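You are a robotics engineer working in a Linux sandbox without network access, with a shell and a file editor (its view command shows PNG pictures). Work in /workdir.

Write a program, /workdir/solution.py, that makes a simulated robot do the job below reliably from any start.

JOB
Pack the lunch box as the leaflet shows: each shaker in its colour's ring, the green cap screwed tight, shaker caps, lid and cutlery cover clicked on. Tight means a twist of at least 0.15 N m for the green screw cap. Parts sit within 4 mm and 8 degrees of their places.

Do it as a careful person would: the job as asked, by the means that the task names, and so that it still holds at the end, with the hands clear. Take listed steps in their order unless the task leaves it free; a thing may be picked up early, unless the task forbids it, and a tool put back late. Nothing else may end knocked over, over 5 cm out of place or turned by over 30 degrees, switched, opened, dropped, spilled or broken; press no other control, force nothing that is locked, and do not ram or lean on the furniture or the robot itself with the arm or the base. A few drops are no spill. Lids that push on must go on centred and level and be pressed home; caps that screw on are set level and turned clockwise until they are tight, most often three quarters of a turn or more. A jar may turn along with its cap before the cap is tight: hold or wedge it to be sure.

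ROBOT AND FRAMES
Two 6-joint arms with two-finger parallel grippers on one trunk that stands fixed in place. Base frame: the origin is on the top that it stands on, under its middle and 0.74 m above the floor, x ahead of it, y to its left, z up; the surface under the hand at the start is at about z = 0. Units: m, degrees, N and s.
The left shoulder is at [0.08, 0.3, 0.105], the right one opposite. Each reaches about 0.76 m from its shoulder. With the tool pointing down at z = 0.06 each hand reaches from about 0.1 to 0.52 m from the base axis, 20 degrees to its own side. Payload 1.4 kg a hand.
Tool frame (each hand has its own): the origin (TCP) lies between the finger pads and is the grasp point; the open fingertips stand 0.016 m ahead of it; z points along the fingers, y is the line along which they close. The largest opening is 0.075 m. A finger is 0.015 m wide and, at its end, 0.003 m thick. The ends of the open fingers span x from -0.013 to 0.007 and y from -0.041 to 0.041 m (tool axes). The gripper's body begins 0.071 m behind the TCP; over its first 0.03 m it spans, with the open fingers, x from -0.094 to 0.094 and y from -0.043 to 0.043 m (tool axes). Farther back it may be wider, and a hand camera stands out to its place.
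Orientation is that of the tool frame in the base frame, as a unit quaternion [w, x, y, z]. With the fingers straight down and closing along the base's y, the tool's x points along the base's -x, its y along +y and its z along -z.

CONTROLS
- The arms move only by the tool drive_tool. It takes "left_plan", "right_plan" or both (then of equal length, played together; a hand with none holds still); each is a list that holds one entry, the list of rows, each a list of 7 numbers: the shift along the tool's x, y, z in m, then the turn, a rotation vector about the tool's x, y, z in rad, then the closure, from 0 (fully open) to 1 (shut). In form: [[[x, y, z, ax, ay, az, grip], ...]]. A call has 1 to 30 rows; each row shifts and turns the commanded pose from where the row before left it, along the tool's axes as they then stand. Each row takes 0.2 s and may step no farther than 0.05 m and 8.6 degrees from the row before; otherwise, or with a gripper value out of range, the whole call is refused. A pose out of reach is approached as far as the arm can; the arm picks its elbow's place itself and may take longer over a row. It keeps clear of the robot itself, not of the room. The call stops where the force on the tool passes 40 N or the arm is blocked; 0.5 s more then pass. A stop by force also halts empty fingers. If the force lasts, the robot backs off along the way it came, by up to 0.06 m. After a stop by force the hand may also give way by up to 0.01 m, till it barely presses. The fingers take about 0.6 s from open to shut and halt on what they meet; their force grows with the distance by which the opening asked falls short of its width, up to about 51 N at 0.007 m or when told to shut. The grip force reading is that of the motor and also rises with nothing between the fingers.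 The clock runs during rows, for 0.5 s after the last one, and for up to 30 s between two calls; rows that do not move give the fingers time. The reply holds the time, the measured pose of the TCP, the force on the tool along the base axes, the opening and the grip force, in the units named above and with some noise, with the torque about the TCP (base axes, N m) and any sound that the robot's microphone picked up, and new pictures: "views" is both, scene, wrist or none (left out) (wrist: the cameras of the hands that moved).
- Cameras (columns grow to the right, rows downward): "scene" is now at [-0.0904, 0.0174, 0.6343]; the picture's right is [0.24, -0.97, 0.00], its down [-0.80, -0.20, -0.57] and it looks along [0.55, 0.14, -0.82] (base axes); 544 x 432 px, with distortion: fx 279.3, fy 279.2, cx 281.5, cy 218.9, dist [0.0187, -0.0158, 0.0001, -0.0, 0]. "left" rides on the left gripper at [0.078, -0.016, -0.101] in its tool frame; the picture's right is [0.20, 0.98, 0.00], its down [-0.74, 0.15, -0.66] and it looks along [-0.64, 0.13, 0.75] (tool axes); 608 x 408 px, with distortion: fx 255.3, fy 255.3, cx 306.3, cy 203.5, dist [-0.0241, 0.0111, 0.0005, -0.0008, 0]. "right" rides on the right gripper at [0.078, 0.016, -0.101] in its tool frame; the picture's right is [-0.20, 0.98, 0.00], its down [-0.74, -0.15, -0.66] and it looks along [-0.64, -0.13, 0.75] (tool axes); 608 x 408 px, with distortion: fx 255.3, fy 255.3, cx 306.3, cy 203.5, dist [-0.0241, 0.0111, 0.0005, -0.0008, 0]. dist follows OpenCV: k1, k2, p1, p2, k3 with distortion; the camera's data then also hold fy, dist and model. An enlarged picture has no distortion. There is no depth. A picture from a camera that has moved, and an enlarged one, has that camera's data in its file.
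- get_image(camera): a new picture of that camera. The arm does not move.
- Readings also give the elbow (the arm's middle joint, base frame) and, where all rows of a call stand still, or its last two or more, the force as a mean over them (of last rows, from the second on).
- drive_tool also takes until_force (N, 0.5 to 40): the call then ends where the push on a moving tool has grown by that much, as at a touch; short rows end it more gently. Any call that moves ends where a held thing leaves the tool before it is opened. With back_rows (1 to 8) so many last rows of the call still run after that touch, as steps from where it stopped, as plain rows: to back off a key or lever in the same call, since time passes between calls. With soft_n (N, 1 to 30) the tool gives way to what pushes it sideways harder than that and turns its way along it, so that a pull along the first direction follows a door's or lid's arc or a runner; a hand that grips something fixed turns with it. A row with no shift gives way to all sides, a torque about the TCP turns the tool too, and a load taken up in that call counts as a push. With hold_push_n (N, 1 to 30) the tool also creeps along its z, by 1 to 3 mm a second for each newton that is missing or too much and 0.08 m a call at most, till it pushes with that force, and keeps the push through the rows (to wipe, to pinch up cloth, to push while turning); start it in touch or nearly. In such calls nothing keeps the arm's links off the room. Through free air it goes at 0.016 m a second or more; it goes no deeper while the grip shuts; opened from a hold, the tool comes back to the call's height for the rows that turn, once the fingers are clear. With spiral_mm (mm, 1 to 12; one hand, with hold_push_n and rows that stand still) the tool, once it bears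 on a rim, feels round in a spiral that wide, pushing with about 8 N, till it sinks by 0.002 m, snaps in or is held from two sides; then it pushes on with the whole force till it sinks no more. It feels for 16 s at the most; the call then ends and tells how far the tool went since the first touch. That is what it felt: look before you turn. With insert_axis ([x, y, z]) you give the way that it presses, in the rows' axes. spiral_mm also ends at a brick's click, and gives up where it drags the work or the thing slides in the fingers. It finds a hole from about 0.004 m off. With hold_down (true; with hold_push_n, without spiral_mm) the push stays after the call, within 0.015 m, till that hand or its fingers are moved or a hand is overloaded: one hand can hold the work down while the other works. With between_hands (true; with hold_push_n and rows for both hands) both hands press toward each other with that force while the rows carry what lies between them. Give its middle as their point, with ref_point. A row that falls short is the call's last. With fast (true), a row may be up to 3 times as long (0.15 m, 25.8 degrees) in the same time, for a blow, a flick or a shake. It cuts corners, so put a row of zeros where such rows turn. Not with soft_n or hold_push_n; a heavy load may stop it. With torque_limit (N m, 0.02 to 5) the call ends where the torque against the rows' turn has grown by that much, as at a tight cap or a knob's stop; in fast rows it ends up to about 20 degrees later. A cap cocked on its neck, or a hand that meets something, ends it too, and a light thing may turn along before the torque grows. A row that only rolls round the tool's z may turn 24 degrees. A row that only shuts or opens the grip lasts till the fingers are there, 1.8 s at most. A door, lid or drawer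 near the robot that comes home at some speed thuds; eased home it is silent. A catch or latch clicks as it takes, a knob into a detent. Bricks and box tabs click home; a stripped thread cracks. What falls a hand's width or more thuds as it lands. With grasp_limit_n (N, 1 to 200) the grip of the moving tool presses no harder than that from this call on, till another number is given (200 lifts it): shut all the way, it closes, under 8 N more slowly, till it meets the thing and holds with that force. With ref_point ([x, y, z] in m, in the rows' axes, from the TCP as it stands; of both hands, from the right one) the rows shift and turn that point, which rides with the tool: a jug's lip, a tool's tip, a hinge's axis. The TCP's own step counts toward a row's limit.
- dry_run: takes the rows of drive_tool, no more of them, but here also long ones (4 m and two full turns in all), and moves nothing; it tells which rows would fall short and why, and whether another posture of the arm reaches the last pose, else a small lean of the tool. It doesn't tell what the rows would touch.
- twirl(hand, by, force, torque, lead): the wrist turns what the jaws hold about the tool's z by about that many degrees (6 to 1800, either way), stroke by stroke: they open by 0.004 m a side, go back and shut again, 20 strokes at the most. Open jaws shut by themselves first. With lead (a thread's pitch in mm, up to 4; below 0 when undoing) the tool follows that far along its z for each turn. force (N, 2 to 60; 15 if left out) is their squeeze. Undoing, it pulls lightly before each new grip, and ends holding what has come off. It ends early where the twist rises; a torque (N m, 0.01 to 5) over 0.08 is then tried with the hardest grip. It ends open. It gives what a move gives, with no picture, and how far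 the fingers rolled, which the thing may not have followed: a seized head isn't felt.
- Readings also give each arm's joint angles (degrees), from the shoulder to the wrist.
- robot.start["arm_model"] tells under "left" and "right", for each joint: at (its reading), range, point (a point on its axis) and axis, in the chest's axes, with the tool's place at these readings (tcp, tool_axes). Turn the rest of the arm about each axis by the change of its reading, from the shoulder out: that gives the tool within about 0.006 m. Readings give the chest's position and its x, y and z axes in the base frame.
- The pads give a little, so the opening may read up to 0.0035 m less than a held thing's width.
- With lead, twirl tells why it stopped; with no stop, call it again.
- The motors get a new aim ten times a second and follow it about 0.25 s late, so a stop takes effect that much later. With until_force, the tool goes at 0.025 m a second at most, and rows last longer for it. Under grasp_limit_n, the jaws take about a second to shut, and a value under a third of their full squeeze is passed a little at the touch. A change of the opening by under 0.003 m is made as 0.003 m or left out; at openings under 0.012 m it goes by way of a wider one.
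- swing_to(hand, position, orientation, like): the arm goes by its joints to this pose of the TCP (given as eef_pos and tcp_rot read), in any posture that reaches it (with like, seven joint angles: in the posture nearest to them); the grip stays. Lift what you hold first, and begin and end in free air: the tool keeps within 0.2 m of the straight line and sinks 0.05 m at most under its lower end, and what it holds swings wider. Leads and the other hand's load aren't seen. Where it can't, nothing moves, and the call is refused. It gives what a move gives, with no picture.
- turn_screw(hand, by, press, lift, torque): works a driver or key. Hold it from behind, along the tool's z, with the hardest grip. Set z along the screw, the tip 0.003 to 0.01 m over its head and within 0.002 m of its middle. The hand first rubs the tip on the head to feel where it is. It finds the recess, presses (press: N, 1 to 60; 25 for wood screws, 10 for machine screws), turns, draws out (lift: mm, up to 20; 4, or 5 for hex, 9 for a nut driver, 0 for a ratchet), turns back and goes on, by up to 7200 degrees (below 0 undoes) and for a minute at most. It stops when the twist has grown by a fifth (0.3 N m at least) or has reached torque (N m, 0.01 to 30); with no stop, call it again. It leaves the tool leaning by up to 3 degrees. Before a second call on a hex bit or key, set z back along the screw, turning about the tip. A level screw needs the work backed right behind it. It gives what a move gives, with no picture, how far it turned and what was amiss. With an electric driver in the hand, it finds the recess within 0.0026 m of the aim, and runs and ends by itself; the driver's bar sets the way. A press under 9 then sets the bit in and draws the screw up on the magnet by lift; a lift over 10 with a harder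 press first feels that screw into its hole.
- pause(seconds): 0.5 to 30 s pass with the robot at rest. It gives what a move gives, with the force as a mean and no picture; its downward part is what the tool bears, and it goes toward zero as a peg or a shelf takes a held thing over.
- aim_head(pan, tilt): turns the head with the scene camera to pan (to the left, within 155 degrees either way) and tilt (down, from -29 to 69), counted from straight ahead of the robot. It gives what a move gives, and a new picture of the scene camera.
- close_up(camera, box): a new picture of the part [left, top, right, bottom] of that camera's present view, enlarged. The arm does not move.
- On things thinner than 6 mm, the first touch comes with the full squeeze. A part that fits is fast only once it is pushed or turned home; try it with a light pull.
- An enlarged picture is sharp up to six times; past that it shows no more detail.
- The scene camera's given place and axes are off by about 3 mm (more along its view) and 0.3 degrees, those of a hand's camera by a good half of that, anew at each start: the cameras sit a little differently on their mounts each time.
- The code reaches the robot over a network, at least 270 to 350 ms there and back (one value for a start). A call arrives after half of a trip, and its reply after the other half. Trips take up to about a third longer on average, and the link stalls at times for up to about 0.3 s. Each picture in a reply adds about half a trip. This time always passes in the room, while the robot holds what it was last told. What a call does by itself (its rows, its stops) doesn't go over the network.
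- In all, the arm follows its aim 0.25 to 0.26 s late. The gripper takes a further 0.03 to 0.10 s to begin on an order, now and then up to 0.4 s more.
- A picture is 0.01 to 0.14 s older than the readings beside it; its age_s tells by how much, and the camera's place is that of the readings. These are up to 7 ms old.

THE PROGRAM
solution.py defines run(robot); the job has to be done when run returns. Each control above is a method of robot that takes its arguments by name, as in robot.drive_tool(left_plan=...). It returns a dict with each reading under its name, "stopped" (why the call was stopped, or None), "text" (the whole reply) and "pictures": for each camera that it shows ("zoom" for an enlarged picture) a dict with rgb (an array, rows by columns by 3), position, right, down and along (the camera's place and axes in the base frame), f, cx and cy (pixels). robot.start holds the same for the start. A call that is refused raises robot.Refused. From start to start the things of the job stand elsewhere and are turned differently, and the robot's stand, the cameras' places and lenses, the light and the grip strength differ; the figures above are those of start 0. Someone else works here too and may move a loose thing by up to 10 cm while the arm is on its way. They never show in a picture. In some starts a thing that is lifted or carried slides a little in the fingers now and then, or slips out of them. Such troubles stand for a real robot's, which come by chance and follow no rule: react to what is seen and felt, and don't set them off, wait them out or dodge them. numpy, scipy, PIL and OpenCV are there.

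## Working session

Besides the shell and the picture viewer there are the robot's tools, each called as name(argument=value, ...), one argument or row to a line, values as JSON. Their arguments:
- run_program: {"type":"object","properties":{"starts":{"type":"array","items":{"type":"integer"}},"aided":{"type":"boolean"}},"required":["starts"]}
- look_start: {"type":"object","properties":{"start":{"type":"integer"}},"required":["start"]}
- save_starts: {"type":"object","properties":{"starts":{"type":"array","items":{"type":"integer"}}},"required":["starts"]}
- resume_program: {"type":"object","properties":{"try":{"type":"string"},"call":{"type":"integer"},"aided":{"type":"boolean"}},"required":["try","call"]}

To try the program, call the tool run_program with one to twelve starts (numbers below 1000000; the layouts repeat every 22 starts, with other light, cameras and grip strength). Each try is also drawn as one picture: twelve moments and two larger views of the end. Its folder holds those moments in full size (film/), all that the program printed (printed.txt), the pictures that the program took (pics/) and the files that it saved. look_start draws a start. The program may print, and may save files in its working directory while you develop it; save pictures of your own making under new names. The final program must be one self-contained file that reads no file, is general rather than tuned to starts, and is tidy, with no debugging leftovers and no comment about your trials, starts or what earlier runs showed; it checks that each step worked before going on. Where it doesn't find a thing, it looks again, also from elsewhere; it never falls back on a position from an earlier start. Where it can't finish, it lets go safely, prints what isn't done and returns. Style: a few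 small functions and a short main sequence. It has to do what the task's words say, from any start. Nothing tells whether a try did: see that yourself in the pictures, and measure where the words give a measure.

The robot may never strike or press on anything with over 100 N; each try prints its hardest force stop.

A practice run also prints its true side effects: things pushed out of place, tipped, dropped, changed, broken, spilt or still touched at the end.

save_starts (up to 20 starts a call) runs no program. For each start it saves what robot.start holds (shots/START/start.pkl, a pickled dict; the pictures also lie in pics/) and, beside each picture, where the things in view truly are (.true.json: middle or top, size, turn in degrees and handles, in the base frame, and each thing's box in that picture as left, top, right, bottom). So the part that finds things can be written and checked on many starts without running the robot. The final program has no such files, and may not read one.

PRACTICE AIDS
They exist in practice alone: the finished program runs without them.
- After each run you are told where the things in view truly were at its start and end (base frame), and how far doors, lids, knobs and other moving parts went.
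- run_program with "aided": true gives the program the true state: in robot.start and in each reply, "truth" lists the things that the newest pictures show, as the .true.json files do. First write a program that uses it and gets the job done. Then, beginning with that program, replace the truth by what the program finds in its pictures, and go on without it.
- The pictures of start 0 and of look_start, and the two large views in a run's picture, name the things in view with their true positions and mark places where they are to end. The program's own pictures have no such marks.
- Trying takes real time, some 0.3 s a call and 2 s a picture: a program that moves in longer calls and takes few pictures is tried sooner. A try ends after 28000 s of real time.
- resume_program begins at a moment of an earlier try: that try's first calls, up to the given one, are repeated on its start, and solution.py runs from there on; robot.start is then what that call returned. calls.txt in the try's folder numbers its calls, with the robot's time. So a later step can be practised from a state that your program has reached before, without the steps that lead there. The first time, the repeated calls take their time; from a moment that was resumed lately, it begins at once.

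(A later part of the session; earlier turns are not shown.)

```bash
cd /workdir; cat src/m_job.py src/k_plan.py
```

```text
# ---------------------------------------------------------------- the job

# What goes where, in the leaflet's order: the part, its base, its pose on the base, and how it is made fast.
Step = namedtuple('Step', 'part base offset finish')
STEPS = [
    Step('long divider', 'box', shift(z=FLOOR), seat),
    Step('short divider', 'box', pose((0, 0, FLOOR), (0, 0, 90)), seat),
    Step('frittata 1', 'box', shift(-81.5, -ROW, FLOOR), rest),
    Step('frittata 2', 'box', shift(-30.5, -ROW, FLOOR), rest),
    Step('ice pack', 'box', shift(-55.75, ROW, FLOOR), rest),
    *(Step(f'tomato {k + 1}', 'box', shift(x, -ROW, FLOOR), rest) for k, x in enumerate(SEATS_X)),
    Step('pepper shaker', 'box', shift(PEPPER_X, ROW, FLOOR), seat),
    Step('salt shaker', 'box', shift(SALT_X, ROW, FLOOR), seat),
    Step('pot', 'box', shift(POT_X, ROW, FLOOR), seat),
    Step('black cap', 'pepper shaker', shift(z=36), click),
    Step('white cap', 'salt shaker', shift(z=36), click),
    Step('green cap', 'pot', shift(z=34), screw),
    Step('lid', 'box', shift(z=34), click),
    Step('spoon', 'lid', shift(0, 13.3, 25), rest),
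    Step('fork', 'lid', shift(0, -13.3, 25), rest),
    Step('cover', 'lid', shift(z=32.5), click),
]


def get_ready(scene):
    """Finds the things, and measures the arms' errors on them."""
    survey(scene, scene.parts.values(), [PARKED])
    scene.stake_out()
    scene['box'].period = 180
    for arm in scene.arms:
        calibrate(scene, arm)
    with suppress(Trouble):
        seek(scene, scene.loose())


def inspect(scene, base):
    """Looks from the head whether what lies loose in a base is still in its place, and closer where it seems not to be."""
    for arm in scene.arms:
        stow(scene, arm, PARKED)
    view, = head_view(scene, heading(base.pose[:, 3] - HEAD), lambda whole: [whole.crop(base.hem)])
    before, base.doubt = base.pose, 5
    moved = locate(scene, base, view) > 15
    doubtful = [step for step in STEPS if step.base == base.name and step.finish is rest and measure(scene, step, [view])[1]]
    base.put(base.pose if moved else before)
    base.doubt = 7 if moved else 2
    for step in doubtful:
        verify(scene, step)


def bring(scene, step):
    """Gets a part into a hand that can take it to its place, by way of the table if it needs another hold."""
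    part, base = scene[step.part], scene[step.base]
    for _ in range(5):
        part.lay(False)
        if part.kind.thin and lean(part.pose) > 45:
            fetch_flat(scene, part, base.pose @ step.offset)
            if part.carrier:
                return
            continue
        hold, spot = plan(scene, part, base.pose @ step.offset)
        if hold is None or part.kind in (LID, COVER) and part.failures and stretch(hold.arm, part.pose[:, 3], 0, 480):
            draw_near(scene, part)
            continue
        if part.kind in (LID, COVER) and spot is None:  # In the hand it will hide most of its base.
            locate(scene, base, look_at(scene, hold.arm, base, poise(scene, part, base.pose @ step.offset, hold)[1]))
        fetch(scene, part, hold)
        if spot is None:
            return
        set_down(scene, part, spot)
    raise Trouble(f'the {part.name} needs too many holds')


def pack(scene, step):
    """Takes one part to its place."""
    part, base = scene[step.part], scene[step.base]
    if part.carrier not in scene.arms:
        if part.kind in (LID, COVER):
            inspect(scene, base)
        elif base.kind is BOX:
            make_room(scene, np.array([each.offset[:3, 3] for each in STEPS if each.base == 'box' and each.part not in scene.done]))
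        bring(scene, step)
    if part.kind is not THINGS[part.name]:
        stand_up(scene, part, base.pose @ step.offset)
    insert(scene, part, step)
    let_go(scene, part, base)
    part.put(part.like(base.pose @ step.offset), base)
    scene.done.add(part.name)
    if part.kind is LID:
        part.put(base.pose @ step.offset)
        base.put(base.pose, part)
    elif step.finish in (rest, seat):
        part.lookout = inv(base.pose) @ part.hold.arm.tool(part.hold.arm.goal)
        verify(scene, step)


def work(scene):
    """Does the steps in their order, each again after trouble, till all are done or one has failed too often."""
    troubles = []
    while (step := next((step for step in STEPS if step.part not in scene.done), None)) and troubles.count(step.part) < 10:
        note('---', step.part, '#', scene.robot.n)
        for arm in scene.arms:
            arm.aim = None
        try:
            free_hands(scene, THINGS[step.part].thin and troubles.count(step.part) % 4 < 3 and scene[step.part])
            seek(scene, [scene[step.base].root, scene[step.part]])
            pack(scene, step)
            scene.robot.mark(scene, step)
        except Exception as trouble:
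            note(*[] if isinstance(trouble, Trouble) else [__import__('traceback').format_exc()])
            print('Trouble:', trouble)
            troubles.append(step.part)


def finish(scene):
    """Empties the hands, takes them clear, and tells what is left."""
    for _ in range(3):
        try:
            free_hands(scene)
            for arm in scene.arms:
                stow(scene, arm)
            break
        except Exception as trouble:
            print('Trouble:', trouble)
    left = [step.part for step in STEPS if step.part not in scene.done]
    print('Not done: ' + ', '.join(left) if left else 'The lunch box is packed.')


def run(robot):
    scene = Scene(robot)
    try:
        get_ready(scene)
        work(scene)
    except Exception as trouble:
        print('Trouble:', trouble)
    finish(scene)
# ---------------------------------------------------------------- choosing how to hold things

# `grasp` is the tool's pose in the thing's frame. It leans by `tilt` along the jaws and by `sway` across them.
Hold = namedtuple('Hold', 'arm grasp width gape tilt sway')
STROKE = 30


def holds(scene, part, tilts=(0, 12, -12, 24, -24, 35, -35, 45, -45, -55), sways=None):
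    """The ways to hold a part, each with its cost. A ball takes any lean, anything else is set askew by a sway."""
    (low, high), ball = part.kind.pads, part.kind is TOMATO
    for tilt, sway in product(tilts, sways or ((0, 13, -13) if ball else (0,))):
        axes = turn(y=-tilt) @ DOWN
        x, _, z = carried(axes, PAD).T
        middle = x[z - z.min() < high - low].mean()
        if part.fallen:  # The fingertips have to stay above the table.
            middle = max(middle, x.max() + 2 - part.kind.half) if tilt > 0 else min(middle, x.min() - 2 + part.kind.half)
        pad = pose((0, 0, (low + high) / 2), (sway, 0, 0)) @ shift(-middle, 0, (low - high) / 2 - z.min())
        for (angle, along, across, width), arm in product(part.kind.holds, scene.arms):
            cost = (tilt / 15) ** 2 + (sway / (15 if ball else 7)) ** 2 + 5 * part.failures.count((arm.hand, tilt))
            gape = width + 5 + (0 if ball else abs(sway) / 2)
            yield cost, Hold(arm, turn(z=angle) @ shift(along, across) @ pad @ axes, width, gape, tilt, sway)


def headroom(scene, part, at):
    """How far a part has to rise from a pose to be clear over all that is near."""
    near = [other for other in scene.parts.values() if other is not part and other.known and other.kind is not LEAFLET
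            and apart(other.pose, at) < other.kind.radius + part.kind.radius + 20]
    tops = [other.pose[2, 3] + other.kind.height + 10 - at[2, 3] for other in near]
    return max(*tops, part.kind.height - part.kind.pads[0] + 18, 30)


def way_in(kind):
    """The poses, from its target, that a part goes through. A divider dips its near end in and pushes the box along by
    it, which leaves room for the far end."""
    return [shift(-kind.half - out, 0, up) @ turn(y=-np.degrees(dip / kind.half)) @ shift(kind.half)
            for out, up, dip in ((-6, 43.4, 12), (3.5, 29, 12), (8, 28, 1), (3, 6, 0)) if kind.thin]


def strain(part, hold, joints):
    """The cost of pressing a part on in a posture. The robot stops where the command leads the tool by about 140 mm,
    or where the command meets its guard."""
    hand, aim = hold.arm.hand, joints + hold.arm.lead(joints, 30)
    give = norm((tool_at(hand, aim) - tool_at(hand, joints))[:3, 3])
    slanting = (not part.kind.period) * (hold.tilt / 11) ** 2
    return np.clip(give - 100, 0, 50) ** 2 / 60 + np.clip(5 - crowding(aim, hold.width), 0, 30) + slanting


def stance(scene, part, at, hold):
    """Of the tool poses for a hold on a part at a pose, the best: its cost and the pose."""
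    rise = headroom(scene, part, at)
    pressed = part.kind in (BLACK_CAP, WHITE_CAP, GREEN_CAP, LID, COVER) and at[2, 3] > 25
    extras = [turn(z=-STROKE), turn(z=STROKE)] if part.kind is GREEN_CAP and pressed else way_in(part.kind)[:2]
    options = []
    for spin in np.arange(0, 360, part.kind.period or 15):
        tool = at @ turn(z=spin) @ hold.grasp
        if ease(scene, hold.arm, tool, hold.gape) > 1:
            tools = [shift(z=up) @ tool for up in (0, 8, 20, rise)] + [at @ turn(z=spin) @ extra @ hold.grasp for extra in extras]
            spare = min(ease(scene, hold.arm, each, hold.gape) for each in (tool, *tools[3:]))
            if spare > 1:
                joints = hold.arm.solve(tool)
                cramped = max(2 - spare / 5, 0) ** 2 + max(4 - spare, 0) ** 2
                options.append((cramped + (joints[5] / 150) ** 2 + (pressed and strain(part, hold, joints)), tools))
    if not options:
        return np.inf, None
    costs, tools = (np.array(column) for column in zip(*options))
    gaps = room(scene, np.concatenate(tools), *hand_points(hold.arm.hand, hold.gape), part).reshape(len(tools), -1).min(1)
    costs += np.maximum(8 - gaps, 0) ** 2 / 6 + np.maximum(1.5 - gaps, 0) ** 2 * 5
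    costs += (part.kind in CUTLERY and at[2, 3] > 50) * (hold.tilt / 7) ** 2  # Its tray takes an exact hand.
    return costs.min(), tools[costs.argmin(), 0]


def rated(scene, part, at, options):
    """Pairs of cost and hold, with the cost of a stance at a pose added; the best first."""
    options = [(cost + stance(scene, part, at, hold)[0], hold) for cost, hold in options]
    return sorted((option for option in options if option[0] < 100), key=lambda option: option[0])


def free_spots(scene, part):
    """The poses on the table where a part would lie well clear of all others."""
    spots = np.array([pose((x, y, 0), (0, 0, angle)) for x in range(100, 520, 20) for y in range(-460, 720, 20)
                      for angle in np.arange(0, part.kind.period or 1, 30)])
    outline = part.kind.hem[:len(part.kind.hem) // 2]
    spots = spots[[scene.beyond(carried(spot, outline)).max() < 20 for spot in spots]]
    points = np.concatenate([outline * (share, share, 0) + (0, 0, 17) for share in (1, 0.65, 0.25)])
    gaps = [room(scene, batch, points, np.full(len(points), 16), part) for batch in np.array_split(spots, len(spots) // 100)]
    return spots[np.concatenate(gaps) > 0]


def stretch(arm, points, least, most):
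    """How far some points lie nearer to an arm or farther from it than is handy."""
    distance = norm(points[..., :2] - foot(arm.hand)[:2], axis=-1)
    return np.maximum(least - distance, 0) + np.maximum(distance - most, 0)


def turn_round(scene, part):
    """A hold from above on a fallen part, and a spot to lay it on with its top toward that arm, which can then stand it up."""
    spots = free_spots(scene, part)
    for _, hold in rated(scene, part, part.pose, holds(scene, part, (60, -70, 75, 90, -90, 105, -110, 125, -125)))[:3]:
        awkward = stretch(hold.arm, spots[:, :3, 3], 370, 430) + 0.1 * norm(spots[:, :2, 3] - part.pose[:2, 3], axis=1)
        for spot, veer in product(spots[np.argsort(awkward)[:40:4]], (0, 40, -40, 80, -80)):
            spot = spot @ turn(z=heading(foot(hold.arm.hand) - spot[:3, 3]) + veer) @ part.kind.toppled
            if stance(scene, part, spot, hold)[0] < 8 and rated(scene, part, spot, holds(scene, part, (45, -45))):
                return hold, spot
    return None, None


def plan(scene, part, target):
    """How to take a part to a target: the hold, if there is one, and the spot where it first has to be put down for
    another, if any."""
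    takes, gives = (rated(scene, part, at, holds(scene, part)) for at in (part.steady, target))
    if not gives:
        raise Trouble(f'no hand can get at the place of the {part.name}')
    best = [(cost, hold, None) for cost, hold in rated(scene, part, target, takes)[:1]] or [(np.inf, None, None)]
    if part.fallen and (not takes or takes[0][0] > 40):
        return turn_round(scene, part)
    if not takes and not part.kind.thin and part.kind not in (LID, COVER):
        takes = rated(scene, part, part.steady, holds(scene, part, sways=(14, -14, 26, -26)))
    if not takes:
        return None, None
    if best[0][0] > takes[0][0] + gives[0][0] + 8 and not part.kind.thin:
        spots = free_spots(scene, part)
        awkward = sum(stretch(each[0][1].arm, spots[:, :3, 3], 250, 370) for each in (takes, gives))
        for count, spot in enumerate(spots[np.argsort(awkward + 0.05 * norm(spots[:, :2, 3] - target[:2, 3], axis=1))[:1200:4]]):
            if count >= 15 and min(option[0] for option in best) < takes[0][0] + gives[0][0] + 18 + count / 3:
                break
            if (first := rated(scene, part, spot, takes[:4])) and (second := rated(scene, part, spot, gives[:4])):
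                best.append((first[0][0] + second[0][0] + 8, first[0][1], spot))
    cost, hold, spot = min(best, key=lambda option: option[0])
    note('plan', part.name, round(cost, 1), hold and (hold.arm.hand, hold.tilt + hold.sway / 100), None if spot is None else twist(spot)[[0, 1, 5]].round(), round(takes[0][0], 1), round(gives[0][0], 1))
    return hold, spot
```

```bash
cd /workdir; for s in 1 5; do echo "== $s"; grep -n -v -E "^\s+(at|blur)" runs/052_start$s/log.txt | sed -n '/INJECT/,$p' | cut -c1-170 | head -75; done
```

```text
== 1
15:INJECT long divider 0.14 [480. 270.  97.   1.   4.  62.]
16:  LIES [(array([469., 264.,  20.]), -102.0, 90, [0.018, 0.021])]
17:
18:Trouble: opened on purpose
19:--- long divider # 103
20:plan long divider 10.8 ('left', 0.0) None 10.5 0.3
22:  side view 0.92 [-45. -54.  15.   0.  -0. -40.]
23:  wide long divider 0.7 0.71 [-2.5  0.2  1.9  2.  -0.7  0.7]
24:  search long divider 0.7 320 [-76.9  80.7   1.5  89.6  -9.7  -9.7]
25:  locate long divider 0.93 117 [-82.9  81.7  10.2  83.6  -8.9 -10. ]
26:
27:Trouble: the left hand cannot get there with the long divider
28:--- long divider # 153
29:flat left 24 85.2 [475. 271.  11.  -5.  -4.  78.]
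31:  lengthwise long divider 0.83 0.95 [-4.9 -0.1 -0.3  2.1 -0.8  0.1]
32:  locate long divider 0.95 294 [-5.2 -0.1  4.8  5.3  0.5 -0.3]
33:  locate long divider 0.98 260 [1.7 0.5 0.4 0.7 0.2 0. ]
34:    settle 20 4.7 [ -1.6  -1.4 -22.8]
35:  grasp long divider [ -1.1  -1.8 -23.7   0.1   1.4  -0.3] opening 52.8 36 0.0
36:
37:Trouble: the fingers missed the long divider
38:--- long divider # 165
39:flat left 12 55.7 [473. 268.  16.  -0.   1.  78.]
41:  locate long divider 0.95 323 [ 0.2 -0.5  0.3  0.7 -0.2  0. ]
42:  locate long divider 0.92 263 [ 0.   0.1 -0.3  0.   0.1 -0. ]
43:    settle 0 5.1 [0.3 0.4 0.5]
44:  grasp long divider [-0.8  1.  -0.2  0.3  0.1 -0. ] opening 35.0 36 21.2
45:  notch [1.0, 1.0, 1.0, 0.93, 0.92, 0.92]
46:  meeting 13 63
47:  offered 0.73 [ 1.2  0.7 -4.   0.5  0.4  0.2] [-0.2 -0.1 -1.7 -0.1  0.3  0.4]
48:  taken [ 1.5 -0.4 -0.5 -0.3  0.7  0. ] 2.2 53.2 35.0
49:  along long divider 0.51 406 -1.27 0.67 [-1.3 -0.2 -0.  -0.   0.  -0.4] [np.float64(0.5), np.float64(0.51), np.float64(0.51), np.float64(0.51), np.float64(0.17)]
50:  regrip [140. 160.   0.  -0.   0.  90.]
51:    settle 0 5.7 [-13.1  -1.7  -1. ]
52:    settle 12 7.8 [ -5.7   0.1 -13.9]
53:  table 2.2
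54:    settle 0 1.4 [0.2 0.6 0.4]
55:  along long divider 0.99 361 -2.36 0.07 [-2.4  0.2 -0.   0.   0.   0. ] [np.float64(0.99)]
57:  locate box 0.79 796 [ 1.2  2.1  0.5 -0.2  0.2 -0.2]
58:  along long divider 0.99 368 0.51 -0.21 [0.5 0.  0.  0.  0.  0.1] [np.float64(0.99)]
63:    settle 0 3.7 [-0.7  1.2 -0.7]
64:  down [0.1 1.5 0.7 0.2 0.2 0.2] [-0.1 -1.5  0.7]
66:  side view 1.06 [  0.   0.  15.   0.  -0. -40.]
67:  locate box 0.8 735 [ 1.1 -1.2 -0.1 -0.1 -0.   0.3]
68:  verify long divider 0.96 308 [ 0.4 -0.5  0.  -0.2  0.  -0.1] [-0.4  0.5]
69:  TRUE [-1.   0.1  4.   0. ] tilt 0 top 40
70:== checkpoint long divider call 233 t 534.1 cpu 29
71:--- short divider # 233
72:plan short divider 5.5 ('left', 24.0) None 2.4 2.6
74:  locate short divider 0.94 212 [-1.4 -0.3 -0.5 -0.1 -0.   0.3]
75:    settle 0 1.1 [-0.3 -0.2 -0.5]
76:  grasp short divider [-1.  -0.3 -0.7 -0.2 -0.1 -0.1] opening 1.9 3 55.4
77:  along short divider 0.98 151 1.5 1.21 [ 1.5  1.6  0.   0.1 -0.   0.3] [np.float64(0.98)]
78:INJECT short divider 0.21 [421. 269. 107.  -1.   3.  67.]
79:  LIES [(array([431., 269.,  36.]), -106.0, 0, [0.018, 0.054])]
80:
81:Trouble: opened on purpose
82:--- short divider # 253
83:plan short divider 65.4 ('left', 0.0) None 60.3 2.6
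85:  side view 0.78 [ -0.   0.  15.  -0.  -0. -40.]
86:  search short divider 0.78 138 [-7.2  7.9  0.   0.   0.   0.3]
87:  locate short divider 0.93 171 [-8.5  9.7 11.7  0.1  0.   0.1]
89:  side view 0.77 [-83.  21.  15.   0.  -0.  40.]
90:  locate short divider 0.93 221 [-1.1  0.2  4.8  0.4  0.5  0.1]
91:    settle 0 1.1 [-0.3 -0.5 -0.5]
92:  grasp short divider [-0.2 -0.3 -0.7 -0.  -0.1 -0. ] opening 2.2 3 56.6
93:  along short divider 1.0 192 0.93 1.15 [ 0.9  1.4  0.  -0.1  0.   0.3] [np.float64(1.0)]
95:  locate box 0.89 733 [-0.   0.4  0.4  0.1 -0.1  0.2]
96:  along short divider 0.98 222 -0.04 -0.05 [-0.  -0.3  0.  -0.  -0.  -0.2] [np.float64(0.98)]
101:    settle 0 1.3 [-0.1  0.7  0.4]
102:  down [-0.1  0.7 -0.6  0.   0.3 -0.1] [-0.1  0.7 -0.6]
104:  side view 0.68 [ -9. -49.  15.  -0.   1.  80.]
105:  locate box 0.89 821 [ 1.  -0.6 -0.7 -0.  -0.  -0.2]
106:  verify short divider 0.92 216 [-1.1  0.   0.   0.1 -0.  -0. ] [-1.1  0. ]
107:  TRUE [ -0.1  -1.    4.  -90. ] tilt 0 top 40
== 5
16:INJECT long divider 0.14 [438. 163. 107.   2.   1. -96.]
17:  LIES [(array([440., 178.,  20.]), -99.0, 90, [0.018, 0.021])]
18:
19:Trouble: opened on purpose
20:--- long divider # 108
21:flat right 35 13.8 [453. 184.   0.  -0.  -0.  80.]
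23:  side view 0.98 [  0.   0.  15.  -0.  -0. -40.]
24:  lengthwise long divider 0.83 0.2 [  2.4  -2.  -20.6  -0.    2.5  -1.6]
25:  propped long divider 0.83 0.91 341 [-4.5 12.6 17.6 -0.1 -0.8  0.6]
26:  locate long divider 0.83 279 [-4.3 12.2 17.1 -0.6 -1.   0.8]
28:  side view 0.9 [  0.   0.  15.  -0.   0. -40.]
29:  lengthwise long divider 0.87 0.87 [-0.  0.  0.  0.  0. -0.]
30:  locate long divider 0.87 311 [-0.1 -0.4 -0.1  0.2  0.1 -0. ]
31:  locate long divider 0.98 267 [ 0.5  1.8  1.3  1.   0.7 -0.5]
32:    settle 0 -0.6 [-1.3 -0.2 -1.1]
33:  grasp long divider [-1.4  0.  -0.9  0.3 -0.3 -0.2] opening 34.8 36 21.3
34:  notch [0.97, 0.97, 0.97, 0.99, 0.99, 0.99]
35:  meeting 14 155
36:  offered 0.55 [-0.3 -0.9 -2.9  0.4 -0.2 -0.3] [-1.   2.7 -0.4  0.4 -0.2 -0.4]
37:  taken [-0.5 -1.8  1.4  0.6  0.3 -0.1] 2.2 56.7 34.8
38:  along long divider 0.87 253 -0.63 -0.29 [-0.6 -0.5  0.  -0.1 -0.  -0.1] [np.float64(0.87)]
39:  regrip [140. -60.   0.  -0.  -0. -90.]
40:    settle 4 5.5 [-0.1 -0.4 -8.8]
41:    settle 12 5.6 [  0.8   0.4 -15.7]
42:  table 3.2
43:    settle 0 1.0 [ 0.7  0.3 -0.6]
44:  along long divider 0.96 247 -1.36 -0.19 [-1.4 -0.3  0.   0.1 -0.  -0.1] [np.float64(0.96)]
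46:  locate box 0.88 731 [-1.3 -0.1  1.2  0.  -0.1  0.5]
47:  along long divider 0.98 246 -0.14 -0.08 [-0.1  0.2 -0.  -0.1 -0.   0.2] [np.float64(0.98)]
52:    settle 0 5.8 [ 1.  -0.  -0.7]
53:  down [-1.2 -0.4  0.4 -0.3  0.4 -0.1] [1.2 0.4 0.4]
55:  side view 0.79 [  0.  -0.  15.   0.   0. -40.]
56:  locate box 0.84 718 [ 2.4  0.6  0.4  0.1 -0.2 -0.1]
57:  verify long divider 0.85 308 [ 0.  -0.   0.  -0.3  0.   0. ] [-0.  0.]
58:  TRUE [ -1.   -0.1   4.  180. ] tilt 0 top 40
59:== checkpoint long divider call 227 t 528.1 cpu 31
60:--- short divider # 227
61:plan short divider 5.8 ('left', 24.0) None 2.3 2.6
63:  side view 0.71 [  0.  -0.  15.   8. -23.  39.]
64:  locate short divider 0.98 193 [-0.7 -1.4 -0.5  0.1 -0.   0.8]
65:    settle 0 1.1 [ 0.9 -0.  -0. ]
66:  grasp short divider [ 1.2 -0.  -0.5 -0.1  0.2 -0.2] opening 2.1 3 51.0
67:  along short divider 0.96 125 -1.87 -0.53 [-1.9 -1.  -0.   0.   0.  -0.4] [np.float64(0.96)]
68:INJECT short divider 0.21 [ 376.  189.  107.    0.    0. -105.]
69:  LIES [(array([423., 174.,  20.]), -111.0, 90, [0.018, 0.021])]
70:
71:Trouble: opened on purpose
72:--- short divider # 244
73:flat left 35 34.4 [435. 182.   0.   0.  -0.  69.]
75:  wide short divider 0.2 0.15 [-1.5  1.8 11.4  0.8  6.6  1.8]
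76:  lengthwise short divider 0.2 0.39 [-21.   -0.8  -6.7  -1.6  -2.5   1.8]
77:  search short divider 0.39 55 [-29.6  13.7   0.    0.    0.    0.2]
78:  propped short divider 0.39 0.9 183 [20.8 -2.2 16.2  0.8  0.7 -0.2]
79:  locate short divider 0.9 183 [-8.9 11.6 16.2  0.8  0.7 -0. ]
81:  locate short divider 0.9 189 [ 0.4 -0.5 -0.2 -0.5 -0.4  0.1]
82:  locate short divider 0.92 213 [ 0.3  0.2  0.2 -0.  -0.   0. ]
83:    settle 0 1.3 [ 0.1 -0.1 -0.6]
84:  grasp short divider [-0.1  0.1 -1.1 -0.  -0.1 -0.1] opening 35.0 36 21.6
85:  notch [0.92, 0.85, 0.96, 0.9, 0.96, 0.94]
86:  meeting 14 91
87:  offered 0.69 [ 0.7 -2.3 -5.   1.4  1.3 -0.3] [-0.5  0.5 -0.7  0.3  0.   0.2]
88:  taken [-0.5  0.8 -1.7  0.2 -0.1  0.1] 2.1 57.4 35.0
89:  along short divider 0.54 208 0.48 0.79 [ 0.5  0.6 -0.  -0.2 -0.  -0.1] [np.float64(0.54), np.float64(0.49), np.float64(0.33), np.float64(0.29), np.float64(0.06)]
90:  regrip [200.  20.   0.  -0.  -0.  60.]
91:    settle 8 8.7 [ -6.1   1.3 -11.1]
92:    settle 8 10.7 [ -5.5   0.5 -11.8]
93:  table 0.5
94:    settle 0 1.4 [-1.   0.5  0.4]
95:  along short divider 0.99 192 0.96 0.23 [ 1.  -0.1  0.  -0.1 -0.  -0.2] [np.float64(0.99)]
97:  locate box 0.76 720 [-1.2  1.6  1.7 -0.3 -0.2 -0.6]
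98:  along short divider 0.89 158 -0.22 0.12 [-0.2 -0.2  0.  -0.1  0.  -0.2] [np.float64(0.89)]
103:    settle 0 0.8 [0.5 1.1 0.5]
104:  down [-0.4  1.1 -0.8 -0.   0.2  0. ] [ 0.4 -1.1 -0.8]
106:  side view 0.86 [ -0.   0.  15.   0.  -0. -40.]
107:  locate box 0.79 806 [ 2.1 -0.  -0.2 -0.2 -0.2  0.2]
```

```bash
cd /workdir; for s in 16; do echo "== $s"; grep -n -v -E "^\s+(at|blur)|^$" runs/052_start$s/log.txt | sed -n '/INJECT/,$p' | cut -c1-170 | head -90; done; ls runs/052_start16
```

```text
== 16
15:INJECT long divider 0.97 [209. 519.  50.  -0.   0.  90.]
16:  LIES [(array([201., 517.,  22.]), -90.0, 0, [0.004, 0.04])]
18:Trouble: opened on purpose
19:--- long divider # 145
20:  comb left [221. 604. 108.] 63 [False]
21:  comb left [234. 419. 129.] 56 [False]
22:  comb left [ 75. 522. 109.] 50 [False]
23:  comb right [427.  69. 127.] 48 [False]
24:  comb left [357. 383. 167.] 46 [True]
25:plan long divider 1.5 ('left', 0.0) None 1.4 0.1
27:  side view 0.91 [ 0.  0. 15. -0. -0. 40.]
28:  locate long divider 0.87 239 [ 1.1 -9.9  0.2  0.8 -0.1  0.3]
30:Trouble: the left hand cannot get there with the long divider
31:--- long divider # 211
32:plan long divider 76.5 ('left', 12.0) None 76.4 0.7
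34:  side view 0.8 [ -0.   0.  15.   4. -12.  40.]
35:  locate long divider 0.87 249 [-0.5 -0.4 -4.   0.4  0.7  0.1]
37:Trouble: the left hand cannot get there with the long divider
38:--- long divider # 214
40:Trouble: no hand can get at the long divider
41:--- long divider # 214
42:  comb left [221. 604. 108.] 62 [False]
43:  comb left [234. 419. 129.] 55 [False]
44:  comb left [ 75. 522. 109.] 49 [False]
45:  comb right [427.  69. 127.] 47 [False]
46:  comb left [357. 383. 167.] 45 [True]
47:plan long divider 3.6 ('left', 24.0) None 3.5 0.7
49:  side view 0.93 [-45. -54.  15.  -8. -23. -39.]
50:  search long divider 0.83 288 [3.1 0.  0.  0.  0.  0.5]
51:  propped long divider 0.83 0.94 315 [  1.6   7.3  24.3 -28.5   6.4  -1.2]
52:  locate long divider 0.94 315 [  4.6   7.4  24.3 -28.5   6.3  -0.7]
54:  side view 0.85 [  0.  -0.  15.   0.  -0. -80.]
55:  wide long divider 0.21 0.39 [ 5.5  4.5 -6.1 -2.3  0.1  0.6]
56:  search long divider 0.39 368 [ 7.9  8.3  5.5 28.5 -6.5  1.4]
57:  propped long divider 0.61 0.98 402 [  7.2   8.3  11.9 -35.1  -1.6   0.4]
58:  locate long divider 0.98 402 [13.4  9.9 20.6 -6.5 -8.2 -0.6]
60:  side view 0.69 [-45. -54.  15. -43.  -6. -31.]
61:  wide long divider 0.14 0.87 [ 0.4 -6.4  7.   3.1 -0.8 -0.2]
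62:  locate long divider 0.87 257 [ 0.4 -6.4  7.   3.1 -0.8 -0.2]
63:    settle 0 1.5 [-0.3  0.4  0.3]
64:  grasp long divider [ 0.   0.1 -0.1  0.1 -0.2 -0.2] opening 0.0 3 26.9
66:Trouble: the fingers missed the long divider
67:--- long divider # 295
68:plan long divider 0.8 ('left', -12.0) None 0.8 0.7
70:  wide long divider 0.07 0.25 [-1.7 -5.6 -2.6  7.1 -0.2 -2.4]
71:  search long divider 0.25 347 [-17.5  -3.7   0.2 121.9   1.4  -3. ]
72:  propped long divider 0.84 0.99 221 [ -1.7 -41.   16.4 -12.5  -0.8  -3.1]
73:  locate long divider 0.99 221 [-21.2   4.1 -43.1 109.4   4.3  -5.3]
75:Trouble: the left hand cannot get there with the long divider
76:--- long divider # 298
77:draw 19.474971050975103 [  1.   3. 120.  31.  92. -84.] [438. 347.  65.] [-40. -20.]
79:  locate long divider 0.87 118 [-0.2 -0.7  0.7 -6.2  0.3 -0.2]
81:  wide long divider 0.09 0.1 [-2.  -2.8 -0.7  0.4 -2.1 -1.7]
82:  lengthwise long divider 0.09 0.16 [31.4  0.8  6.4 15.1  1.3 -0.9]
83:  propped long divider 0.09 0.66 182 [ 27.2 -11.6  58.6 -18.8  -1.5  -0.9]
84:  lost long divider 0.09 195
86:Trouble: the long divider is not where it was
87:--- long divider # 311
88:plan long divider 0.8 ('left', 0.0) None 0.7 0.1
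90:  side view 0.8 [-0. -0. 15. -0. -0. 40.]
91:  propped long divider 0.8 0.83 240 [ 7.2  3.5 -3.8 38.1  1.6  0.3]
92:  locate long divider 0.8 242 [ 3.  -9.6 -1.2 -0.5 -0.5  0.2]
93:    settle 0 5.2 [ 1.5  4.2 -6.3]
94:  grasp long divider [ 0.8  5.2 -6.3 -0.6 -0.2 -0.1] opening 7.6 3 0.1
96:Trouble: the fingers missed the long divider
97:--- long divider # 371
98:plan long divider 68.7 ('left', 12.0) None 68.7 0.7
100:  side view 0.81 [  0.  -0.  15.   4. -12.  40.]
101:  propped long divider 0.8 0.92 374 [ 4.1  1.4 24.3 20.6  3.4  0.8]
102:  locate long divider 0.92 374 [ 4.1  1.4 24.3 20.6  3.4  0.8]
104:Trouble: the left hand cannot get there with the long divider
105:--- long divider # 374
107:Trouble: no hand can get at the long divider
108:Not done: long divider, short divider
calls.txt
ck_calibrated.pkl
film
film.png
fits
kept.pkl
lags.pkl
log.pkl
log.txt
pics
printed.txt
solution.py
```

```bash
cd /workdir; for s in 2; do echo "== $s"; grep -n -v -E "^\s+(at|blur)|^$" runs/052_start$s/log.txt | cut -c1-170 | head -50; done
```

```text
== 2
1:left fingers 0.59 [-2.8  1.5  1.1]
2:left 98 0 [ 0.7   0.99 -3.03 -0.08 -0.16 -0.77 -0.76  1.37  0.51  0.05  0.45 -0.8   0.48 -1.24  0.05 -0.07 -0.01]
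3:left 103 0 [ 0.65  0.87 -4.27 -0.09 -0.37 -0.85 -0.67  1.39  0.48  0.05  0.43 -0.57  0.37 -1.35  0.05 -0.1  -0.01]
4:right fingers 0.56 [-0.1  1.1 -0.7]
5:right 80 0 [ 7.97  1.62 -6.09 -0.13 -0.21 -0.47  0.04 -0.63  1.42  0.06 -0.01 -0.5   0.8  -1.34  0.1   0.06 -0.01]
6:right 80 0 [ 7.97  1.56 -6.01 -0.13 -0.2  -0.45  0.02 -0.63  1.41  0.06 -0.01 -0.44  0.8  -1.35  0.1   0.04 -0.01]
7:== checkpoint calibrated call 87 t 232.8 cpu 23
8:--- long divider # 87
9:plan long divider 4.3 ('left', -24.0) None 2.2 3.5
11:  locate long divider 0.93 299 [-1.2  1.4 -0.2  0.  -0.   0.2]
12:    settle 0 0.7 [-0.5 -0.   0.4]
13:  grasp long divider [ 0.1 -0.3  0.5  0.1 -0.1  0. ] opening 2.3 3 56.7
14:  along long divider 0.99 254 -0.69 -0.72 [-0.7 -0.   0.   0.3 -0.   0.3] [np.float64(0.99)]
16:Trouble: the left hand cannot get there with the long divider
17:--- long divider # 106
19:Trouble: the left hand cannot get there with the long divider
20:--- long divider # 108
22:Trouble: the left hand cannot get there with the long divider
23:--- long divider # 110
24:    settle 8 5.0 [  4.4   0.8 -11.2]
25:plan long divider 4.4 ('left', -24.0) None 1.6 3.5
27:  side view 0.82 [ 0.  0. 15. -8. 23. 39.]
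28:  wide long divider 0.12 0.27 [-1.4 -6.5 -4.3  0.   0.   0.7]
29:  search long divider 0.27 296 [-51.3  86.4   0.    0.   -0.    4.5]
30:  locate long divider 0.79 258 [-50.1  86.5   0.1  -0.    0.    4.5]
32:Trouble: the left hand cannot get there with the long divider
33:--- long divider # 122
35:Trouble: no hand can get at the long divider
36:--- long divider # 122
38:Trouble: no hand can get at the long divider
39:--- long divider # 167
41:Trouble: no hand can get at the long divider
42:--- long divider # 211
43:flat left 35 30.1 [450. 257.   6.  -0.  -0.  87.]
45:  lengthwise long divider 0.8 0.93 [-2.4 -0.  -0.3 -0.1 -0.2 -0. ]
46:  locate long divider 0.93 268 [-2.9  9.8  9.9  0.1  0.4 -0.1]
47:  locate long divider 0.94 331 [ 0.6 -0.7  0.   0.2 -0.1  0.1]
48:    settle 0 1.1 [-0.3 -0.6 -0.5]
49:  grasp long divider [-0.5 -1.1 -0.7  0.1  0.2 -0.1] opening 38.0 36 22.5
50:  notch [0.43, 0.56, 0.32, 0.38, 0.59, 0.36]
51:  meeting 13 25
52:  offered 0.44 [ 0.3 -1.  -4.1  2.  -0.6 -0.1] [ 3.5  0.9 -2.9  0.7 -0.8  0.6]
53:  taken [-1.1 -1.2  0.8  0.7 -0.1  0.5] 2.3 57.4 38.0
55:Trouble: the hands cannot meet with the long divider
56:--- long divider # 282
57:  meeting 13 38
58:  offered 0.75 [-4.9  3.4 -1.3 -0.1 -0.4  1.2] [ 0.8  3.7  1.7  0.3 -0.3  0.8]
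59:  taken [-1.2 -0.2  1.1  0.2 -0.3  0.1] 2.3 56.8 2.3
60:  along long divider 0.97 260 1.55 0.6 [ 1.6  1.1 -0.  -0.   0.   0.3] [np.float64(0.97)]
61:  regrip [260. 180.   0.   0.  -0.  30.]
```

```bash
cd /workdir; cat src/i_route.py; sed -n 1,60p src/c_parts.py
```

```text
# ---------------------------------------------------------------- ways for the arms

TUCKED = np.array([-75, -15, 75, 75, 90, 0.0])
PARKED = np.array([-145, 50, 30, 80, 90, 0.0])


def held_by(scene, arm):
    return next((part for part in scene.parts.values() if part.carrier is arm), None)


def other_arm(scene, arm):
    return scene.arms[1 - scene.arms.index(arm)]


def slack(joints):
    """How far joint angles are from the ends of their ranges. A nearly straight elbow adds little reach."""
    return min(*joints - LOWEST, *HIGHEST - joints, max(joints[2] - LOWEST[2], 0) ** 2 / 45)


def leeway(scene, arm, joints, opening):
    """How much room a posture has: before the robot's guard, as reckoned and as met with, between the wrist's motor
    and the leaflet, and between the load and the upper arm."""
    gaps = [crowding(joints, opening)] + [2 * abs(joints - refused).max() - 16 for refused in arm.refused]
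    (shoulder, _, wrist, _, tool), leaflet, held = links(arm.hand, joints), scene['leaflet'], held_by(scene, arm)
    if leaflet.known:
        gaps.append(LEAFLET.solids[1].distance(carried(inv(leaflet.pose) @ pose(arm.errors[:3]) @ wrist, (55, 0, -70))) - 58)
    if held and held.kind is not BOX:
        gaps.append(LIMBS[0][0].distance(carried(inv(shoulder) @ tool @ held.offset, held.kind.hem)).min() - 8)
    return min(gaps)


def ease(scene, arm, tool, opening):
    """How far a pose of the tool is from all limits of the arm, in about degrees."""
    joints = arm.solve(tool)
    spare = slack(joints)
    return spare if spare < 0 else min(spare, leeway(scene, arm, joints, opening) / 2 + 1.5)


def room(scene, tools, points, margins, *but):
    """For each of some poses: how far points that ride with it keep from everything but the parts named."""
    tools = np.array(tools)
    placed = points @ tools[:, :3, :3].transpose(0, 2, 1) + tools[:, None, :3, 3]
    return clearance(placed, margins, scene.bodies(*but) + [(STAND, np.eye(4))])


def outfit(scene, arm):
    """Points all over a hand and its load, and how far to keep things from each."""
    points, margins = hand_points(arm.hand, arm.gape)
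    held = held_by(scene, arm)
    load = carried(held.offset, held.kind.hem) if held else np.zeros((0, 3))
    return np.r_[points, load], np.r_[margins, np.zeros(len(load))]


def pinch(scene, arm, path):
    """By how much the hand and its load lack room along a path of joint angles: in all, and at the worst."""
    postures = np.concatenate([np.linspace(start, end, int(abs(end - start).max() / 3) + 2) for start, end in zip(path, path[1:])])
    tools = np.array([arm.tool(joints) for joints in postures])
    gaps = room(scene, tools, *outfit(scene, arm), held_by(scene, arm))
    gaps = np.minimum(gaps, [leeway(scene, arm, joints, arm.gape) + 15 for joints in postures])
    gone = np.r_[0, norm(np.diff(tools[:, :3, 3], axis=0), axis=1).cumsum()]
    needed = np.minimum(np.minimum(gaps[0] + 0.1 * gone, gaps[-1] + 0.1 * (gone[-1] - gone)), 18) - 2
    lack = np.maximum(needed - gaps, 0)
    return lack @ lack, lack.max()


def posture_for(arm, tool):
    """A posture for a pose on the way. A nearly straight elbow might flip through."""
    return np.clip(arm.solve(tool), LOWEST + (2, 2, 8, 2, 2, 2), HIGHEST - 2)


def raised(arm, joints, height, radius):
    """A posture like this one, with the tool at least so high and at most so far out."""
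    tool = arm.tool(joints)
    out = tool[:2, 3] - foot(arm.hand)[:2]
    return posture_for(arm, shift(*out * min(radius / norm(out) - 1, 0), max(height - tool[2, 3], 0)) @ tool)


def route(scene, arm, joints):
    """A clear path to a posture, without its end: up, over and down, and bent at random for as long as that helps."""
    ends, tried, chance = (arm.goal, joints), [], np.random.default_rng(0)
    hang, far = outfit(scene, arm)[0][:, 2].max(), apart(*map(arm.tool, ends)) > 100
    for height, radius in product((0, 60, 85, 115, 160, 210)[int(far):], (np.inf, 330)):
        first, last = ([raised(arm, end, height + hang, out) for out in (np.inf, radius)] for end in ends)
        vias = [*first, (first[1] + last[1]) / 2, *last[::-1]]
        tried.append((pinch(scene, arm, [ends[0], *vias, ends[1]]), vias))
        if tried[-1][0][0] == 0:
            return vias
    lack, vias = min(tried, key=lambda item: item[0])
    for which in chance.integers(len(vias), size=300):
        if lack[1] > 2:
            tool = arm.tool(vias[which])
            tool = pose(tool[:3, 3] + chance.normal(0, 18, 3), (0, 0, chance.normal(0, 15))) @ shift(*-tool[:3, 3]) @ tool
            bent = [*vias[:which], posture_for(arm, tool), *vias[which + 1:]]
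            lack, vias = min((lack, vias), (pinch(scene, arm, [ends[0], *bent, ends[1]]), bent), key=lambda item: item[0])
    if lack[1] > 12:
        raise Trouble(f'there is no clear way for the {arm.hand} arm')
    return vias


def stow(scene, arm, posture=TUCKED):
    """Takes an arm out of the way."""
    if abs(arm.goal - posture).max() > 5:
        near, far = (np.r_[max(joints[0], -130), TUCKED[1:]] for joints in (arm.goal, posture))
        arm.follow([*route(scene, arm, near), near, far, posture])
        arm.aim = None


def travel(scene, arm, tool, within=np.inf, onward=SINK):
    """Takes an arm's tool to a pose in free air, from which it is to go on in some direction."""
    stow(scene, other_arm(scene, arm))
    if arm.goal[0] < PARKED[0] + 5:
        stow(scene, arm)
    joints = arm.solve(tool)
    if slack(joints) < -1:
        raise Trouble(f'the {arm.hand} arm cannot reach that far')
    arm.land(tool, within, route(scene, arm, joints) if abs(joints - arm.goal).max() > 3 else (), onward)
# ---------------------------------------------------------------- parts

# For each colour: its tint less that of the table's wood, and how much that varies.
COLOURS = {
    'wood': ((0, 0, 0), (0.45, 0.04, 0.06)),
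    'teal': ((-0.5, -0.85, 0.27), (0.6, 0.22, 0.08)),
    'white': ((0.25, -0.12, 0.21), (0.3, 0.04, 0.05)),
    'black': ((-1.3, -0.08, 0.17), (0.3, 0.1, 0.1)),
    'steel': ((-0.27, -0.11, 0.18), (0.2, 0.04, 0.05)),
    'green': ((-0.33, -0.55, -0.65), (0.4, 0.12, 0.2)),
    'orange': ((-0.29, 0.43, -0.58), (0.4, 0.08, 0.2)),
    'tomato': ((-0.33, 0.18, -1.2), (0.4, 0.06, 0.3)),
    'blue': ((-0.15, -0.62, 0.65), (0.4, 0.14, 0.12)),
    'yellow': ((-0.1, 0.02, -0.39), (0.3, 0.1, 0.11)),
    'amber': ((-0.69, 0.1, -0.6), (0.3, 0.05, 0.18)),
    'slate': ((-0.23, -0.21, 0.47), (0.35, 0.06, 0.06)),
    'walnut': ((-1.0, 0.18, -0.15), (0.3, 0.06, 0.08)),
    'oak': ((-0.4, 0.06, -0.12), (0.3, 0.05, 0.08)),
    'robot': ((-1.2, -0.1, 0.2), (0.4, 0.1, 0.1)),
}
LIGHT = 5  # A grip under so many newtons is one for soft food.


class Kind:
    """A kind of thing, with its origin under its middle and x along its length.

    It looks the same after a turn by `period` (0: round). The first `telling` solids are those to search for, in
    steps of `step`, at the height `foot`; a find needs that `merit`. Each of the `holds` is a heading, a place along
    and across it, and the width there; the fingers cover the heights `pads` and close with `force`."""

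    def __init__(self, solids, period, step, telling=1, merit=0.45, foot=0, holds=(), pads=(0, 0), force=50):
        self.solids, self.period, self.step, self.merit, self.foot = solids, period, step, merit, foot
        self.holds, self.pads, self.force, self.soft = holds, pads, force, force < LIGHT
        self.rims = [(solid.colour, *solid.rim(32 // telling)) for solid in solids[:telling]]
        self.hem = np.concatenate([np.c_[places, spans[:, k]] for _, places, _, spans in self.rims for k in (0, 1)])
        self.points = np.concatenate([solid.points for solid in solids])
        self.radius, (self.half, _, self.height) = norm(self.points[:, :2], axis=1).max(), self.points.max(0)
        length, width, _ = np.ptp(self.points, axis=0)
        self.thin, self.long, self.small = width < 5, 5 < width < length / 1.9, self.radius < 55
        self.toppled = shift(z=self.half) @ turn(y=90) @ shift(z=-self.height / 2)

    @cached_property
    def on_side(self):
        """The kind of thing that this one is when it has toppled."""
        return Kind([Solid(solid.colour, carried(self.toppled, solid.points)) for solid in self.solids], 360, 3, len(self.solids))


def ring(colour, bore, x):
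    """A ring on the box's floor, with its lead-in."""
    return [Solid(colour, drum(bore + 3, FLOOR, 11.1, x, ROW), drum(bore, FLOOR, 11.1, x, ROW)),
            Solid(colour, drum(bore + 3, 11.1, 13.3, x, ROW), lathe([(bore, 11.1), (bore + 2.8, 13.3)], x, ROW))]


def slot(angle, wall):
    """The two ribs on a wall of the box that take a divider."""
    profile = ((2, FLOOR), (5, FLOOR), (2, 35.5), (5, 39.5), (4.2, 39.5))
    ribs = ([(x, side * y, z) for x in (wall - 5, wall) for y, z in profile] for side in (-1, 1))
    return [Solid('teal', carried(turn(z=angle), rib)) for rib in ribs]
```

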